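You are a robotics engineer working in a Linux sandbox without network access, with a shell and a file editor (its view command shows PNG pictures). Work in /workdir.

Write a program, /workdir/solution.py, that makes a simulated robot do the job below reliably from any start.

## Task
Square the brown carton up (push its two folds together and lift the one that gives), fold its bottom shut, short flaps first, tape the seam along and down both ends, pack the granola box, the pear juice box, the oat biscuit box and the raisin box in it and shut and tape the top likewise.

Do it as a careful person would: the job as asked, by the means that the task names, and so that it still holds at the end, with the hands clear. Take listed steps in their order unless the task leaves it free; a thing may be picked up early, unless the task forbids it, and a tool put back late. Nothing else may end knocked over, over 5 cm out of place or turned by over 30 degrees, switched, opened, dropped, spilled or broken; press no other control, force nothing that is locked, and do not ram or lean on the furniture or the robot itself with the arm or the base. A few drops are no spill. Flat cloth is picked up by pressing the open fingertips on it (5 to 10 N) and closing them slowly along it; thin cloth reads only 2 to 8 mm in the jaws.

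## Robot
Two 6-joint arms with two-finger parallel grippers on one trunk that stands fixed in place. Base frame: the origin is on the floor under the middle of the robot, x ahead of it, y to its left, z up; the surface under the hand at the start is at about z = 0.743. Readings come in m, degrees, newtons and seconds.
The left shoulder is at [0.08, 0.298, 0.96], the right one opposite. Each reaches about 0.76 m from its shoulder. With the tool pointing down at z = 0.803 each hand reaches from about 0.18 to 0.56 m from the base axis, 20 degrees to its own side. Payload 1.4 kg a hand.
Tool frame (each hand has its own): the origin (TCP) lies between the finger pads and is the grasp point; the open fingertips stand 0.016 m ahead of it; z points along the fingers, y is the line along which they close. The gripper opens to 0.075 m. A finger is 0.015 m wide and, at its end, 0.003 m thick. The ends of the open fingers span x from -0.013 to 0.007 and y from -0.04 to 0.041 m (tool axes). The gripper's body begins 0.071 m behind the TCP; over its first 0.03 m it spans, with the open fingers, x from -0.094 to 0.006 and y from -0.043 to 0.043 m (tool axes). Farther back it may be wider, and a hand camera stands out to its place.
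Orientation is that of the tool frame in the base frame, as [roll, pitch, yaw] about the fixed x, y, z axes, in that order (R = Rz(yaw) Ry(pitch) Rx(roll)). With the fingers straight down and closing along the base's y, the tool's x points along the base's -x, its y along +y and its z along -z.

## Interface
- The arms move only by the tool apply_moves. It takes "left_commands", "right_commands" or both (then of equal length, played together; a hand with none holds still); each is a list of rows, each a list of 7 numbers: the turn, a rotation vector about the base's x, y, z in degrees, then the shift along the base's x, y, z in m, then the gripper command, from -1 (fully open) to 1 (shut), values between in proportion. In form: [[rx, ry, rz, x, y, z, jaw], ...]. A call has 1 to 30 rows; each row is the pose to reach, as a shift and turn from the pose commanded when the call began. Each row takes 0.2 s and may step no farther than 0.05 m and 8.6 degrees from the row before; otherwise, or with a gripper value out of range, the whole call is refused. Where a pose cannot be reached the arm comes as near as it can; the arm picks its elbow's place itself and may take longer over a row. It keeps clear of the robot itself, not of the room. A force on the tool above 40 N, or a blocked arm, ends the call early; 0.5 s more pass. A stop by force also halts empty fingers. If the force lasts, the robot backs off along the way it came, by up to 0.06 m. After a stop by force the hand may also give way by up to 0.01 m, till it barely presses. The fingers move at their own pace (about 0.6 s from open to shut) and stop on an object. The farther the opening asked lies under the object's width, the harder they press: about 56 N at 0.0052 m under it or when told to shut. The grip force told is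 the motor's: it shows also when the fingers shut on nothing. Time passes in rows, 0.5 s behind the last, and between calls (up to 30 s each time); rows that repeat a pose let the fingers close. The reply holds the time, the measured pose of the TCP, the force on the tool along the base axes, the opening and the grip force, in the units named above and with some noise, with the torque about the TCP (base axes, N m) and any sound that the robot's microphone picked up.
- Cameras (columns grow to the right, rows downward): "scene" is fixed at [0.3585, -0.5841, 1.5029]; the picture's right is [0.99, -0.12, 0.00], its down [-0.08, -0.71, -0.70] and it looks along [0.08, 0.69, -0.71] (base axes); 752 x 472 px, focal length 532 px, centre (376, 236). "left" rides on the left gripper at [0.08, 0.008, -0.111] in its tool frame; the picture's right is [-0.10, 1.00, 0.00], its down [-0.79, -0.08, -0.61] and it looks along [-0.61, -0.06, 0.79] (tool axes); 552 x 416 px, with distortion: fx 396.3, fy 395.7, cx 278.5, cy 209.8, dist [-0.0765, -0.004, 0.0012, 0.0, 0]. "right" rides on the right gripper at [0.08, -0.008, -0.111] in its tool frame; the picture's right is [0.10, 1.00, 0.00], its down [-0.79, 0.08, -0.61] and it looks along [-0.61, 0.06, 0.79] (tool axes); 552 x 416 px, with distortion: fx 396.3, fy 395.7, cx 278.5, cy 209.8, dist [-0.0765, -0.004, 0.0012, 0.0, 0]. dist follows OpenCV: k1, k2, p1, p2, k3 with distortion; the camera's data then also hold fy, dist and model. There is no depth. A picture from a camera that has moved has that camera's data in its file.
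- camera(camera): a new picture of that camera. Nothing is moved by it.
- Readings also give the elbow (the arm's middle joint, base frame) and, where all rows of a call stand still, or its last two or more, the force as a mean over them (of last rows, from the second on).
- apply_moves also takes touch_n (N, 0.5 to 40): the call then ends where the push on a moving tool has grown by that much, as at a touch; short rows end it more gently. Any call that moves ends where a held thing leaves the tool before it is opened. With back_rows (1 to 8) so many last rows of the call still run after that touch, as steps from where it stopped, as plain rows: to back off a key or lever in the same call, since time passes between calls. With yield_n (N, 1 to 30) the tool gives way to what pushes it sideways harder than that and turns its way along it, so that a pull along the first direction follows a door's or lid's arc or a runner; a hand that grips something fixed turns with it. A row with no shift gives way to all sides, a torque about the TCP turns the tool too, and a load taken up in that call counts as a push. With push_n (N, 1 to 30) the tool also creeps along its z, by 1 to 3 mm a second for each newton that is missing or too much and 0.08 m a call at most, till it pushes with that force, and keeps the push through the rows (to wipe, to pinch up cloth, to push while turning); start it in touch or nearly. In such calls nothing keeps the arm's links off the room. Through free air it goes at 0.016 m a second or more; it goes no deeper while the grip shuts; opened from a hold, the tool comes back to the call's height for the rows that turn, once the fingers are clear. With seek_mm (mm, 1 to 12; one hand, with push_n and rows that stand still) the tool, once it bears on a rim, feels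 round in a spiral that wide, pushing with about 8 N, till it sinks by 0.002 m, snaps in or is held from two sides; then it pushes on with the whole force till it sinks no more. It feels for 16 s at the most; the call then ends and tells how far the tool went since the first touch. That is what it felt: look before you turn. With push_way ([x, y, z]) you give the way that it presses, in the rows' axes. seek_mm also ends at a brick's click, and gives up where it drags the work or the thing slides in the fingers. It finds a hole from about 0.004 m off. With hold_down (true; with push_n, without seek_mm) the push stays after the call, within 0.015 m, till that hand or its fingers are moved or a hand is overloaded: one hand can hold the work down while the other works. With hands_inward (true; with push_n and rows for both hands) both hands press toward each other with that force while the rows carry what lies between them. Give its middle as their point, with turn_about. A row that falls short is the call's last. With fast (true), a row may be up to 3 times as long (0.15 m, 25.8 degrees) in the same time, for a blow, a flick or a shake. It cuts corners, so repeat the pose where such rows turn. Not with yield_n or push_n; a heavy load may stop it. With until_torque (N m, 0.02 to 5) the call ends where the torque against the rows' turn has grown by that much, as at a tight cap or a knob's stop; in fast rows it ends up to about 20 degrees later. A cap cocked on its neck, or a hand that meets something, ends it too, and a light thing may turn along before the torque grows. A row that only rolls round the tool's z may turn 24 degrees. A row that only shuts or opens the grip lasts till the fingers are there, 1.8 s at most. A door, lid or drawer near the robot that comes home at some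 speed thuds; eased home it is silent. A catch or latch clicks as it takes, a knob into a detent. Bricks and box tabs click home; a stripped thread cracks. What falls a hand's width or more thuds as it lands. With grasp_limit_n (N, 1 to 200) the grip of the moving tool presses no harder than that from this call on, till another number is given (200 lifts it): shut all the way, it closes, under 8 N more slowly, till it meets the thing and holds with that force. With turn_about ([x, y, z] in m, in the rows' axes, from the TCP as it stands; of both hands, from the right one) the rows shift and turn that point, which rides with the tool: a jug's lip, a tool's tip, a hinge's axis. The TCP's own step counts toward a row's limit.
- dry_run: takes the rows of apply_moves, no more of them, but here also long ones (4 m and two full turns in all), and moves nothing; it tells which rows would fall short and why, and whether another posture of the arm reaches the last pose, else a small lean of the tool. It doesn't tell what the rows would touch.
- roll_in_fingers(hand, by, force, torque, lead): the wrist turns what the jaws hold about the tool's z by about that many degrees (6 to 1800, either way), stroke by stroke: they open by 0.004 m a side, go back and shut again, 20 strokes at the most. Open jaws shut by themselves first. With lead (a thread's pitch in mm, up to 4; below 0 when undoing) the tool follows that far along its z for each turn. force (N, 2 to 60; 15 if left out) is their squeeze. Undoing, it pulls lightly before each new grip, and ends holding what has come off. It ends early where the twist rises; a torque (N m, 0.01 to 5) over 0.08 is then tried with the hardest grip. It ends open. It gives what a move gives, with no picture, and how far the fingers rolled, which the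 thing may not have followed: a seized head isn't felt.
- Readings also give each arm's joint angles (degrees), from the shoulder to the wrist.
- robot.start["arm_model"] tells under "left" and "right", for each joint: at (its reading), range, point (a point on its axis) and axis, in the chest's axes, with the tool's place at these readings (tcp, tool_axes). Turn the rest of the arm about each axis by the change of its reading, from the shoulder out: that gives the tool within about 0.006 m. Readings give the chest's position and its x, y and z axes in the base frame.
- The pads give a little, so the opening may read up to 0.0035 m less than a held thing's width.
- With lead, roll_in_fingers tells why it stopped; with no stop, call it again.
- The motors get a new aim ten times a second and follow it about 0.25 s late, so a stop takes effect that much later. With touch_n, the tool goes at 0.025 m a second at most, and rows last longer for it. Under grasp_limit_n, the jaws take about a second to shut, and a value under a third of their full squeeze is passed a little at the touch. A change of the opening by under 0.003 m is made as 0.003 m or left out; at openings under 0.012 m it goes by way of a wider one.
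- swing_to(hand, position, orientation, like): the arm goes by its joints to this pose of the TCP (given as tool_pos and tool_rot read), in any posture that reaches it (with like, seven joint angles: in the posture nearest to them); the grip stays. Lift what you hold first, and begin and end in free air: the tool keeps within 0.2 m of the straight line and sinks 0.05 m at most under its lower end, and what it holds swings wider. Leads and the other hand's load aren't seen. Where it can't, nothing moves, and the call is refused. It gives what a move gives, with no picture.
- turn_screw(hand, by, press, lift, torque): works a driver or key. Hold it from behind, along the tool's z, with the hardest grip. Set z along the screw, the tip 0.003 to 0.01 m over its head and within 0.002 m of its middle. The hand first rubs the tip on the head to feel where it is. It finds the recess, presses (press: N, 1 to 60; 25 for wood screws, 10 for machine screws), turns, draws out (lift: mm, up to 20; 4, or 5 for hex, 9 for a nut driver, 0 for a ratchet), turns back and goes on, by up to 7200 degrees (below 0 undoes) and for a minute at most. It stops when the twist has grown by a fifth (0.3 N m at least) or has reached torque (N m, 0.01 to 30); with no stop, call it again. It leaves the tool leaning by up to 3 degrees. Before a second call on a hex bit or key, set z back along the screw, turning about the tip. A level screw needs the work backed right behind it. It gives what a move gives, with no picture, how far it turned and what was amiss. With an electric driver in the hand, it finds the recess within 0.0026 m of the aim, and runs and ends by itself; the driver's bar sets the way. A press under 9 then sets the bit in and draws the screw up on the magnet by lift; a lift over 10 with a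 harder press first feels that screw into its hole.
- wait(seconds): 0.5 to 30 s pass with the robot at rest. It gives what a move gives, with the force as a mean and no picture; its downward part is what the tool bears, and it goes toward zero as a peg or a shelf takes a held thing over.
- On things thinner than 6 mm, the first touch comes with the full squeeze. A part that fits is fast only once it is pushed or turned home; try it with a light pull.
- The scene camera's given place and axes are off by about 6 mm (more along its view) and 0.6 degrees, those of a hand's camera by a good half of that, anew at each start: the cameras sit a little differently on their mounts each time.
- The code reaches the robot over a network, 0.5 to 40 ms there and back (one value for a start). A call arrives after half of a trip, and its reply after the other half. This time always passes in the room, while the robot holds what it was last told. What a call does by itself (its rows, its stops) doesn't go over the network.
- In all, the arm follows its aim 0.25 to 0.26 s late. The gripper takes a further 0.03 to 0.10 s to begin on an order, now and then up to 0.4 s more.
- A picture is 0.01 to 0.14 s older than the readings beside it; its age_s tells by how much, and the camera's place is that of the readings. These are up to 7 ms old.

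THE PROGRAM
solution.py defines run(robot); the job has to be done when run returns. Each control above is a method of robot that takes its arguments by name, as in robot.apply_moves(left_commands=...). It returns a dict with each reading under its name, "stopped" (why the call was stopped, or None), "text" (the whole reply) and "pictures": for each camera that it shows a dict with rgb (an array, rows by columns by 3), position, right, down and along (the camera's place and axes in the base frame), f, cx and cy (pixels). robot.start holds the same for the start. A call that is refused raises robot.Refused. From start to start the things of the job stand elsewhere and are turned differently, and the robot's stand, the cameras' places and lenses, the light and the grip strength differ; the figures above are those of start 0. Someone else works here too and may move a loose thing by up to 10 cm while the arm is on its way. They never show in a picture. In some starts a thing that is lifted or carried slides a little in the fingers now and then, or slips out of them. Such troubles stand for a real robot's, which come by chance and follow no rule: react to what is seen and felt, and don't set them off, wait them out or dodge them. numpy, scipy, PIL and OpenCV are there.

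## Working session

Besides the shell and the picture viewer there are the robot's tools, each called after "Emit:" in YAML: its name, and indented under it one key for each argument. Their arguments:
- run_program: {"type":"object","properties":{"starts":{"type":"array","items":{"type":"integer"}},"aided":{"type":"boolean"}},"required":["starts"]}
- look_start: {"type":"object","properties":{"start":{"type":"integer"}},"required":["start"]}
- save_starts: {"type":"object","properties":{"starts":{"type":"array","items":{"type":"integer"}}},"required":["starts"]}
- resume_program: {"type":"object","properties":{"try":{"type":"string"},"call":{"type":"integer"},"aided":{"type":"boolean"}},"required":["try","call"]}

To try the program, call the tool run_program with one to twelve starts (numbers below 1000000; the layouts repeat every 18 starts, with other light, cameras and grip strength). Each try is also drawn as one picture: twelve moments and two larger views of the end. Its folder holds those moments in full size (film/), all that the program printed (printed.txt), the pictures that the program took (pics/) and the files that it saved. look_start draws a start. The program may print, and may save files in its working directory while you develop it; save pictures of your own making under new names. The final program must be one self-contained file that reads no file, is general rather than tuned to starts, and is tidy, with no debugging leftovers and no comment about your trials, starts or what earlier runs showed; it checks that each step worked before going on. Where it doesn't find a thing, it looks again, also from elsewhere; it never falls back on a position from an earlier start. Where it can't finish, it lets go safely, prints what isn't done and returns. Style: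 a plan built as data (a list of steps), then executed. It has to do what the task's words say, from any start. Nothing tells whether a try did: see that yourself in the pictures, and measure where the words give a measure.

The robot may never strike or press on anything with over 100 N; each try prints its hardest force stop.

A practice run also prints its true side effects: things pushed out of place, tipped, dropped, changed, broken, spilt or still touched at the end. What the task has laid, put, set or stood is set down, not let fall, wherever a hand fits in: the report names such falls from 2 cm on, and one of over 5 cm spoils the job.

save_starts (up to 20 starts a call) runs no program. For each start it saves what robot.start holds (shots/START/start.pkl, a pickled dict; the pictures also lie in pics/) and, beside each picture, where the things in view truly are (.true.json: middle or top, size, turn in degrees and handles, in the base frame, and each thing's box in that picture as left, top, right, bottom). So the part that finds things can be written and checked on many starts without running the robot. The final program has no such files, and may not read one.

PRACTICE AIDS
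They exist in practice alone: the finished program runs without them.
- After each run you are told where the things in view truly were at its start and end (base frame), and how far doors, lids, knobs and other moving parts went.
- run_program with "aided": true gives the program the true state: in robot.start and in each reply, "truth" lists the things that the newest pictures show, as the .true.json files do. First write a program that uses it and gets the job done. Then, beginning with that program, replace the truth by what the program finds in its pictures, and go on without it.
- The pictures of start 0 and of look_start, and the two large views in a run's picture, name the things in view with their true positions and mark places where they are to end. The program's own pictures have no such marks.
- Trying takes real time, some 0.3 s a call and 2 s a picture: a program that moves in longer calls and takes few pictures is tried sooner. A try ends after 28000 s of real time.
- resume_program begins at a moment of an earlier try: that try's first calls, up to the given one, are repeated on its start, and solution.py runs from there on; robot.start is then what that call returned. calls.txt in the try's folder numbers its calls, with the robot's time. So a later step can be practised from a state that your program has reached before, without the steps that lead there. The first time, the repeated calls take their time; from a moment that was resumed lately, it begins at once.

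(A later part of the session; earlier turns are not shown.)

View /workdir/v/a.png

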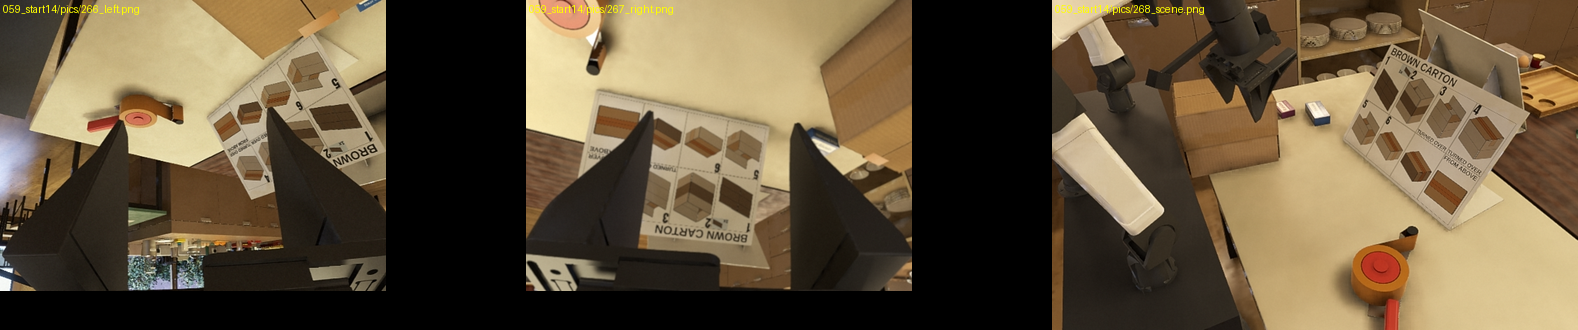

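```bash
cd /workdir && ls && ls src dev && wc -l src/* dev/*.py
```

```text
crop.py
dev
ed.py
lay.py
mk.py
mont.py
old
out.sh
pics
runs
sc.py
shots
show.sh
solution.py
src
start0
v
dev:
base0.py
e1.py
e10.py
e11.py
e2.py
e3.py
e4.py
e5.py
e6.py
e7.py
e8.py
e9.py
f1.py
f2.py
f3.py
f4.py
f5.py
f6.py
fake.py
g1.py
g2.py
h1.py
h2.py
h3.py
harness.py
maps.pkl
tools.py
vt.py

src:
a_geometry.py
b_arm.py
c_view.py
d_things.py
e_carton.py
f_bench.py
g_shift.py
h_square.py
i_fold.py
j_handle.py
k_tape.py
   116 src/a_geometry.py
   343 src/b_arm.py
   189 src/c_view.py
   255 src/d_things.py
   100 src/e_carton.py
   103 src/f_bench.py
    97 src/g_shift.py
    95 src/h_square.py
   109 src/i_fold.py
    79 src/j_handle.py
    79 src/k_tape.py
   171 dev/base0.py
    19 dev/e1.py
    20 dev/e10.py
    21 dev/e11.py
    22 dev/e2.py
    40 dev/e3.py
    18 dev/e4.py
    11 dev/e5.py
    22 dev/e6.py
    12 dev/e7.py
    26 dev/e8.py
    14 dev/e9.py
    39 dev/f1.py
    15 dev/f2.py
    53 dev/f3.py
    20 dev/f4.py
    14 dev/f5.py
    24 dev/f6.py
    23 dev/fake.py
    17 dev/g1.py
    14 dev/g2.py
     9 dev/h1.py
     6 dev/h2.py
    10 dev/h3.py
   116 dev/harness.py
    23 dev/tools.py
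    79 dev/vt.py
  2423 total
```

```bash
cd /workdir && cat src/a_geometry.py src/b_arm.py
```

```text
import copy
import functools
import itertools
import math
from dataclasses import dataclass, field, replace

import cv2
import numpy as np
from scipy import linalg, optimize
from scipy.spatial.transform import Rotation


class Failed(Exception):
    """A step did not work."""


# ---------------------------------------------------------------- geometry
# Lengths are in metres, angles in degrees. Most functions also take whole arrays of candidates.

def vec(*values):
    return np.stack(np.broadcast_arrays(*values), axis=-1).astype(float)


ZERO, EX, EY, UP = vec(0, 0, 0), vec(1, 0, 0), vec(0, 1, 0), vec(0, 0, 1)
LEVEL = EX + EY


def norm(v):
    return np.linalg.norm(v, axis=-1)


def unit(v):
    return v / np.linalg.norm(v, axis=-1, keepdims=True)


def sin(degrees):
    return np.sin(np.radians(degrees))


def cos(degrees):
    return np.cos(np.radians(degrees))


def angle_of(x, y):
    return np.degrees(np.arctan2(y, x))


def heading(v):
    return angle_of(v[..., 0], v[..., 1])


def direction(degrees):
    return vec(cos(degrees), sin(degrees), 0)


def wrap(degrees, period=360):
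    return (degrees + period / 2) % period - period / 2


def about_axis(i, degrees):
    c, s, j, k = cos(degrees), sin(degrees), (i + 1) % 3, (i + 2) % 3
    R = np.zeros(np.shape(c) + (3, 3))
    R[..., i, i], R[..., j, j], R[..., k, k], R[..., k, j], R[..., j, k] = 1, c, c, s, -s
    return R


def Rx(degrees):
    return about_axis(0, degrees)


def Ry(degrees):
    return about_axis(1, degrees)


def Rz(degrees):
    return about_axis(2, degrees)


def slant(azimuth, dip, roll=0):
    """The axes of a tool that points along an azimuth and dips below the horizon."""
    return Rz(azimuth) @ Ry(90 + dip) @ Rz(roll)


def turned(R, v):
    return (R @ v[..., None])[..., 0]


def from_rotvec(degrees):
    return Rotation.from_rotvec(degrees, degrees=True).as_matrix()


def to_rotvec(R):
    return Rotation.from_matrix(R).as_rotvec(degrees=True)


def combinations(*choices):
    """One flat array for each list of choices, together covering all combinations."""
    return [axis.ravel().astype(float) for axis in np.meshgrid(*choices)]


@dataclass
class Block:
    """A cuboid: its middle, its axes and its edge lengths."""
    centre: np.ndarray
    R: np.ndarray
    size: np.ndarray
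    touchable: bool = False       # whether the fingers are meant to come right up to it

    def distance(self, points):
        d = np.abs((points - self.centre) @ self.R) - self.size / 2
        return norm(np.maximum(d, 0)) + np.minimum(d.max(axis=-1), 0)


def distance_to(blocks, points):
    return np.min([block.distance(points) for block in blocks], axis=0)


# ---------------------------------------------------------------- the arms

SIDE = {'left': 1.0, 'right': -1.0}
OTHER = {'left': 'right', 'right': 'left'}
ARM_BASE = {hand: vec(0.06, 0.3 * side, 0.96) for hand, side in SIDE.items()}
UPPER_ARM, FOREARM, FOREARM_BEND, WRIST = 0.264, 0.2523, 13.76, 0.074
WRIST_TO_TCP = vec(0.044, 0, 0.1665)
Q_MIN, Q_MAX = vec(-148, -88, 20, -88, -88, -118), vec(173, 118, 175, 88, 88, 118)
SWEEP = vec(8, 7, 6, 4, 3, 2) / 1000               # about how far the hand goes per degree of a joint
STIFFNESS = vec(80, 80, 80, 10, 10, 10)            # N m per radian
FULL_OPENING = 0.075
TIP = vec(-0.003, 0, 0.016)                        # between the fingertips, in the tool frame
CAMERA = vec(0.08, 0, -0.111)
TRUNK = Block(vec(-0.05, 0, 0.766), np.eye(3), vec(0.42, 0.86, 0.22))


def joint_places(hand, q):
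    """Shoulder, elbow, both wrist joints and the tool's axes for joint angles q."""
    azimuth, lift, bend, flex, yaw, roll = np.moveaxis(q, -1, 0)
    pitch = lift + bend + flex
    pitches = vec(90, lift, lift + bend - FOREARM_BEND, pitch)[..., None]
    links = (sin(pitches) * direction(azimuth)[..., None, :] + cos(pitches) * UP)
    places = ARM_BASE[hand] + np.cumsum(links * [[0.02], [UPPER_ARM], [FOREARM], [WRIST]], axis=-2)
    return *np.moveaxis(places, -2, 0), Rz(azimuth) @ Ry(pitch) @ Rx(yaw) @ Rz(roll)


def forward(hand, q):
    *_, knuckle, R = joint_places(hand, q)
    return knuckle + R @ WRIST_TO_TCP, R


def inverse(hand, p, R):
    """Joint angles for a tool pose, and how many degrees they stay inside their range."""
    c = p - R @ WRIST_TO_TCP - ARM_BASE[hand]
    azimuth = heading(c)
    M = Rz(-azimuth) @ R
    yaw = -np.degrees(np.arcsin(np.clip(M[..., 1, 2], -1, 1)))
    pitch = (angle_of(M[..., 2, 2], M[..., 0, 2]) + 30) % 360 - 30
    out, up = norm(c * LEVEL) - 0.02 - WRIST * sin(pitch), c[..., 2] - WRIST * cos(pitch)
    span = np.hypot(out, up)
    bend = np.degrees(np.arccos(np.clip((span ** 2 - UPPER_ARM ** 2 - FOREARM ** 2) / (2 * UPPER_ARM * FOREARM), -1, 1)))
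    shoulder = angle_of(up, out) - angle_of(UPPER_ARM + FOREARM * cos(bend), FOREARM * sin(bend))
    elbow = bend + FOREARM_BEND
    q = vec(azimuth, shoulder, elbow, pitch - shoulder - elbow, yaw, angle_of(M[..., 1, 1], M[..., 1, 0]))
    return q, np.minimum(np.minimum(q - Q_MIN, Q_MAX - q).min(axis=-1), (UPPER_ARM + FOREARM - span) * 600)


def lean_for(hand, q, force, point):
    """How far the soft joints must be aimed past q to exert a force at a point of the tool."""
    shoulder, elbow, wrist, knuckle, R = joint_places(hand, q)
    at = knuckle + R @ (WRIST_TO_TCP + point)
    across = Rz(q[0])[:, 1]
    axes = np.array([UP, across, across, across, R @ Rz(-q[5])[:, 0], R[:, 2]])
    places = np.array([ARM_BASE[hand], shoulder, elbow, wrist, knuckle, knuckle])
    return np.degrees(np.cross(axes, at - places) @ force / STIFFNESS)


def friction(q):
    """The degrees by which each joint trails; the shoulder trails more as the arm reaches out."""
    return vec(0.35, 0.88 + 0.95 * sin(q[1]), 0.95, 0.75, 0.6, 0.5)


def hand_balls(opening):
    """Balls that cover the hand and its camera: x, y, z in the tool frame, radius, and leeway for touching."""
    half = opening / 2
    paired = np.array([(-0.003, half + 0.001, 0.009, 0.007, 0.03), (-0.010, half + 0.003, -0.012, 0.012, 0.014),
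                       (-0.020, 0.7 * half + 0.008, -0.038, 0.020, 0.007),
                       (-0.016, 0.021, -0.082, 0.024, 0), (-0.071, 0.021, -0.086, 0.024, 0)])
    single = [(-0.044, 0, -0.125, 0.036, 0), (0.082, 0, -0.122, 0.027, 0), (0.03, 0, -0.13, 0.014, 0)]
    return np.vstack([paired, paired * (1, -1, 1, 1, 1), single])


@dataclass
class Aim:
    """Where a point of the tool is to be, how the tool is turned and what force it exerts there."""
    p: np.ndarray
    R: np.ndarray
    force: np.ndarray = field(default_factory=ZERO.copy)
    point: np.ndarray = field(default_factory=TIP.copy)

    @property
    def tcp(self):
        return self.p - self.R @ self.point

    def __getitem__(self, index):
        return replace(self, p=self.p[index] if self.p.ndim > 1 else self.p,
                       R=self.R[index] if self.R.ndim > 2 else self.R)

    def shifted(self, by, force=ZERO):
        return replace(self, p=self.p + by, force=force)

    def toward(self, goal, share):
        start = self.tcp + self.R @ goal.point
        return Aim(start + (goal.p - start) * share, from_rotvec(to_rotvec(goal.R @ self.R.T) * share) @ self.R,
                   self.force + (goal.force - self.force) * share, goal.point)

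    def rows_to(self, goal, step, turn):
        shift, angle = norm(goal.p - self.tcp - self.R @ goal.point), norm(to_rotvec(goal.R @ self.R.T))
        return max(1, math.ceil(max(shift / step, angle / turn, norm(goal.force - self.force) / 4) - 1e-6))


class Arm:
    """What is known of one arm: its aim, its last command and what it carries."""

    def __init__(self, hand):
        self.hand = hand
        self.opening = FULL_OPENING
        self.twist = np.eye(3)                     # from the tool's axes as read to the real ones
        self.aim = self.q = self.command = self.drag = self.trim = None
        self.weight = self.weight_at = self.load_balls = None
        self.carry()

    def start_from(self, p, R):
        self.command, self.aim = Aim(p, R, point=ZERO), Aim(p, R @ self.twist, point=ZERO)
        self.q = inverse(self.hand, p, R)[0]
        self.drag, self.trim = np.zeros(6), np.zeros(6)

    def carry(self, weight=0.0, weight_at=ZERO, balls=()):
        self.weight, self.weight_at, self.load_balls = weight, weight_at, np.reshape(balls, (-1, 5))

    def balls(self, q, opening=None):
        """Centres, radii and leeways of the balls that cover the arm; the last eight are its links."""
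        tool = np.vstack([hand_balls(self.opening if opening is None else opening), self.load_balls])
        shoulder, elbow, wrist, knuckle, R = joint_places(self.hand, q)
        links = [knuckle, *(wrist + (elbow - wrist) * k for k in (0, 0.25, 0.5, 0.75, 1)),
                 *(elbow + (shoulder - elbow) * k for k in (0.3, 0.6))]
        on_tool = knuckle[..., None, :] + (tool[:, :3] @ self.twist.T + WRIST_TO_TCP) @ np.swapaxes(R, -1, -2)
        return (np.concatenate([on_tool, np.stack(links, axis=-2)], axis=-2),
                np.r_[tool[:, 3], 0.05, 0.045, 0.04, 0.04, 0.045, 0.055, 0.045, 0.045], np.r_[tool[:, 4], np.zeros(8)])

    def joints(self, aim):
        return inverse(self.hand, aim.tcp, aim.R @ self.twist.T)

    def aim_at(self, q):
        p, R = forward(self.hand, q)
        return Aim(p, R @ self.twist, point=ZERO)

    def solve(self, aim):
        """Joint angles for an aim; at the end of the arm's reach the tool may lean a little."""
        def miss(angles):
            got = self.aim_at(angles)
            return np.r_[(got.p + got.R @ aim.point - aim.p) / 0.004, to_rotvec(got.R @ aim.R.T) / 15]

        q, slack = self.joints(aim)
        if slack < 2:
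            low, high = Q_MIN + vec(2, 2, 12, 2, 2, 2), Q_MAX - 2
            q = optimize.least_squares(miss, np.clip(q, low + 0.01, high - 0.01), bounds=(low, high), max_nfev=20).x
            if norm(miss(q)) > 1:
                raise Failed(f'the {self.hand} hand cannot reach {aim.p.round(3)}')
        return q

    def commands(self, path, joints):
        """Poses to command so that the soft, sticky joints follow a path of aims."""
        result = []
        for aim, q, ahead in zip(path, joints, joints[1:] + joints[-1:]):
            self.drag = np.clip(self.drag + 6 * (q - self.q), -friction(q), friction(q))
            self.aim, self.q = aim, q
            lean = lean_for(self.hand, q, aim.force, aim.point) + lean_for(self.hand, q, self.weight * UP, self.weight_at)
            lead = (ahead - q) * (0, 0, 0, 0.6, 0.6, 0.6)
            target = np.clip(q + self.drag + self.trim + lean + lead, Q_MIN + 1, Q_MAX - 1)
            self.command = Aim(*forward(self.hand, target), point=ZERO)
            result.append(self.command)
        return result


class Robot:
    """Moves both arms along lines, with forces, and round obstacles."""

    def __init__(self, api):
        self.api = api
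        self.reply = api.start
        self.heard = ''
        self.random = np.random.default_rng(0)
        self.arms = {hand: Arm(hand) for hand in SIDE}
        for hand, arm in self.arms.items():
            arm.start_from(*self.reading(hand))

    def reading(self, hand):
        R = Rotation.from_euler('xyz', self.reply[hand + '_tool_rot'], degrees=True).as_matrix()
        return vec(*self.reply[hand + '_tool_pos']), R

    def place(self, hand):
        """Where the aimed point of a tool has got to."""
        (p, R), arm = self.reading(hand), self.arms[hand]
        return p + R @ arm.twist @ arm.aim.point

    def aim(self, hand):
        return self.arms[hand].aim

    def opening(self, hand):
        return self.reply[hand + '_opening']

    def picture(self, camera):
        return self.api.camera(camera=camera)['pictures'][camera]

    def play(self, paths, rest=1, **options):
        """Follow one aim a row with each hand in paths; raises Failed where the robot stops short."""
        count = max(map(len, paths.values())) + rest
        paths = {hand: path + path[-1:] * (count - len(path)) for hand, path in paths.items()}
        joints = {hand: [self.arms[hand].solve(aim) for aim in path] for hand, path in paths.items()}
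        marks = {hand: [self.arms[hand].command] + self.arms[hand].commands(paths[hand], joints[hand]) for hand in paths}
        rows = {hand: [] for hand in paths}
        for i in range(count):
            parts = max(m[i].rows_to(m[i + 1], 0.048, 8.4) for m in marks.values())
            for hand, m in marks.items():
                rows[hand] += [m[i].toward(m[i + 1], (k + 1) / parts) for k in range(parts)]
        for first in range(0, max(map(len, rows.values())), 30):
            call = {}
            for hand in paths:
                origin = rows[hand][first - 1] if first else marks[hand][0]
                jaw = 1 - 2 * self.arms[hand].opening / FULL_OPENING
                call[hand + '_commands'] = [np.r_[to_rotvec(row.R @ origin.R.T), row.p - origin.p, jaw].tolist()
                                            for row in rows[hand][first:first + 30]]
            self.reply = self.api.apply_moves(**call, **options)
            self.heard += ''.join(line for line in self.reply['text'].splitlines() if 'heard' in line)
            if self.reply['stopped'] or 'out of reach' in self.reply['text']:
                reason = self.reply['stopped'] or 'a pose was out of reach'
                self.take_bearings()
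                raise Failed(f'the arms stopped short: {reason}')

    def take_bearings(self):
        """After a stop, make the measured poses the commanded ones."""
        for hand, arm in self.arms.items():
            arm.start_from(*self.reading(hand))
            try:
                self.reply = self.api.swing_to(hand=hand, position=self.reply[hand + '_tool_pos'],
                                               orientation=self.reply[hand + '_tool_rot'])
            except self.api.Refused:
                pass

    def move(self, step=0.035, turn=7.0, rest=1, **routes):
        """Go on straight lines through one aim or a list of aims per hand; the hands keep in step."""
        routes = {hand: [self.aim(hand)] + (r if isinstance(r, list) else [r]) for hand, r in routes.items()}
        legs = max(map(len, routes.values()))
        routes = {hand: r + r[-1:] * (legs - len(r)) for hand, r in routes.items()}
        paths = {hand: [] for hand in routes}
        for i in range(legs - 1):
            count = max(r[i].rows_to(r[i + 1], step, turn) for r in routes.values())
            for hand, r in routes.items():
                paths[hand] += [r[i].toward(r[i + 1], (k + 1) / count) for k in range(count)]
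        self.play(paths, rest)

    def follow(self, stages, **pace):
        """Move through a list of stages, each with one aim per hand."""
        self.move(**pace, **{hand: [stage[hand] for stage in stages] for hand in stages[0]})

    def grip(self, limit=200, **openings):
        for hand, opening in openings.items():
            self.arms[hand].opening = opening
        self.play({hand: [self.aim(hand)] for hand in openings}, rest=3, grasp_limit_n=limit)

    def wait(self, seconds):
        self.reply = self.api.wait(seconds=seconds)

    def stiffen(self, *hands, gain=0.6):
        """From now on, make up for part of what the joints miss of their aim."""
        for hand in hands:
            arm, most = self.arms[hand], vec(2, 2, 2, 6, 6, 3)
            miss = arm.q - inverse(hand, *self.reading(hand))[0]
            arm.trim = np.clip(arm.trim + gain * miss * (miss * arm.drag > 0), -most, most)
            arm.drag = np.clip(arm.drag + 4 * miss, -friction(arm.q), friction(arm.q))

    def relax(self, *hands):
        for hand in hands:
            self.arms[hand].trim = np.zeros(6)

    def settle(self, *hands):
        """Bring tools that hang in free air right to their aims."""
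        self.stiffen(*hands, gain=0.9)
        self.play({hand: [self.aim(hand)] for hand in hands})

    def apart(self, left, right):
        """The least distance between the arms, for joint angles of both."""
        (a, a_radii, _), (b, b_radii, _) = self.arms['left'].balls(left), self.arms['right'].balls(right)
        return np.min(norm(a[..., None, :] - b[..., None, :, :]) - b_radii - a_radii[:, None], axis=(-1, -2))

    def room(self, hand, q, obstacles, other=None, opening=None, touching=False):
        """An arm's least distance from the obstacles, the robot's body and the other arm at angles `other`."""
        centres, radii, leeway = self.arms[hand].balls(q, opening)
        foot = Block(ARM_BASE[hand] - 0.03 * UP, np.eye(3), vec(0.13, 0.13, 0.16))
        gaps = [block.distance(centres) - radii + leeway * (touching and block.touchable) for block in [TRUNK, *obstacles]]
        gap = np.minimum(np.min(gaps, axis=(0, -1)), (foot.distance(centres) - radii)[..., :-6].min(axis=-1))
        return gap if other is None else np.minimum(gap, self.apart(**{hand: q, OTHER[hand]: other}) - 0.01)

    def comfort(self, hand, stages, opening=None):
        """How much room and reach candidates have to spare; a stage is (aims, obstacles[, the other arm's angles])."""
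        solved = [self.arms[hand].joints(stage[0]) for stage in stages]
        spare = np.atleast_1d(0.002 * np.min(np.broadcast_arrays(*[slack for _, slack in solved]), axis=0))
        for (q, _), (_, *around) in zip(solved, stages):
            fit = spare > 0
            q = np.broadcast_to(q, (len(spare), 6))[fit]
            spare[fit] = np.minimum(spare[fit], self.room(hand, q, *around, opening=opening, touching=True))
        return spare

    def route(self, hand, goal, obstacles, other, clearance=0.025):
        """Joint angles that lead to the goal with room to spare, by way of up to two corners."""
        start = self.arms[hand].q
        at_start, at_goal = self.room(hand, np.array([start, goal]), obstacles, other) - 0.003

        def clear(a, b):
            q = np.linspace(a, b, int(norm((b - a) * SWEEP) / 0.015) + 2)
            needed = np.minimum(at_start + 0.1 * norm((q - start) * SWEEP), at_goal + 0.1 * norm((q - goal) * SWEEP))
            return np.all(self.room(hand, q, obstacles, other) >= np.minimum(needed, clearance))

        if clear(start, goal):
            return [start, goal]
        scatter = self.random.normal(0, (0.6, 0.6, 0.7, 1, 1, 1), (1200, 6)) * np.linspace(8, 70, 1200)[:, None]
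        corners = np.clip(start + (goal - start) * self.random.uniform(size=(1200, 1)) + scatter,
                          Q_MIN + (50, 30, 18, 4, 4, 4), Q_MAX - (80, 20, 14, 4, 4, 4))
        from_start, from_goal = [], [goal]
        for q in corners[self.room(hand, corners, obstacles, other) > clearance]:
            if clear(start, q):
                from_start.append(q)
                for corner in from_goal[:8]:
                    if clear(q, corner):
                        return [start, q, corner, goal]
            elif clear(q, goal):
                from_goal.append(q)
                for corner in from_start[:8]:
                    if clear(corner, q):
                        return [start, corner, q, goal]
        raise Failed(f'the {hand} arm finds no free way')

    def travel(self, obstacles, opening=None, pace=1.0, **goals):
        """Go to aims through free air: both hands at once where they stay apart, else in the order given."""
        ends, ways = {hand: arm.q for hand, arm in self.arms.items()}, {}
        for hand, goal in goals.items():
            arm = self.arms[hand]
            final = arm.opening if opening is None else opening
            arm.opening, ends[hand] = max(arm.opening, final), arm.solve(goal)
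            corners = self.route(hand, ends[hand], obstacles, ends[OTHER[hand]])
            arm.opening = final
            counts = np.ceil(np.max(np.abs(np.diff(corners, axis=0)) / (5, 6, 7, 7, 7, 8), axis=1) / pace).astype(int)
            ways[hand] = np.vstack([np.linspace(a, b, n, endpoint=False) for a, b, n in zip(corners, corners[1:], counts)]
                                   + [ends[hand]])
        self.relax(*goals)
        rows = np.arange(max(map(len, ways.values())))
        at_once = len(ways) < 2 or self.apart(**{h: q[np.minimum(rows, len(q) - 1)] for h, q in ways.items()}).min() > 0.04
        paths = {hand: [self.arms[hand].aim_at(q) for q in way[1:-1]] + [goals[hand]] for hand, way in ways.items()}
        for group in [paths] if at_once else [{hand: path} for hand, path in paths.items()]:
            self.play(group)
```

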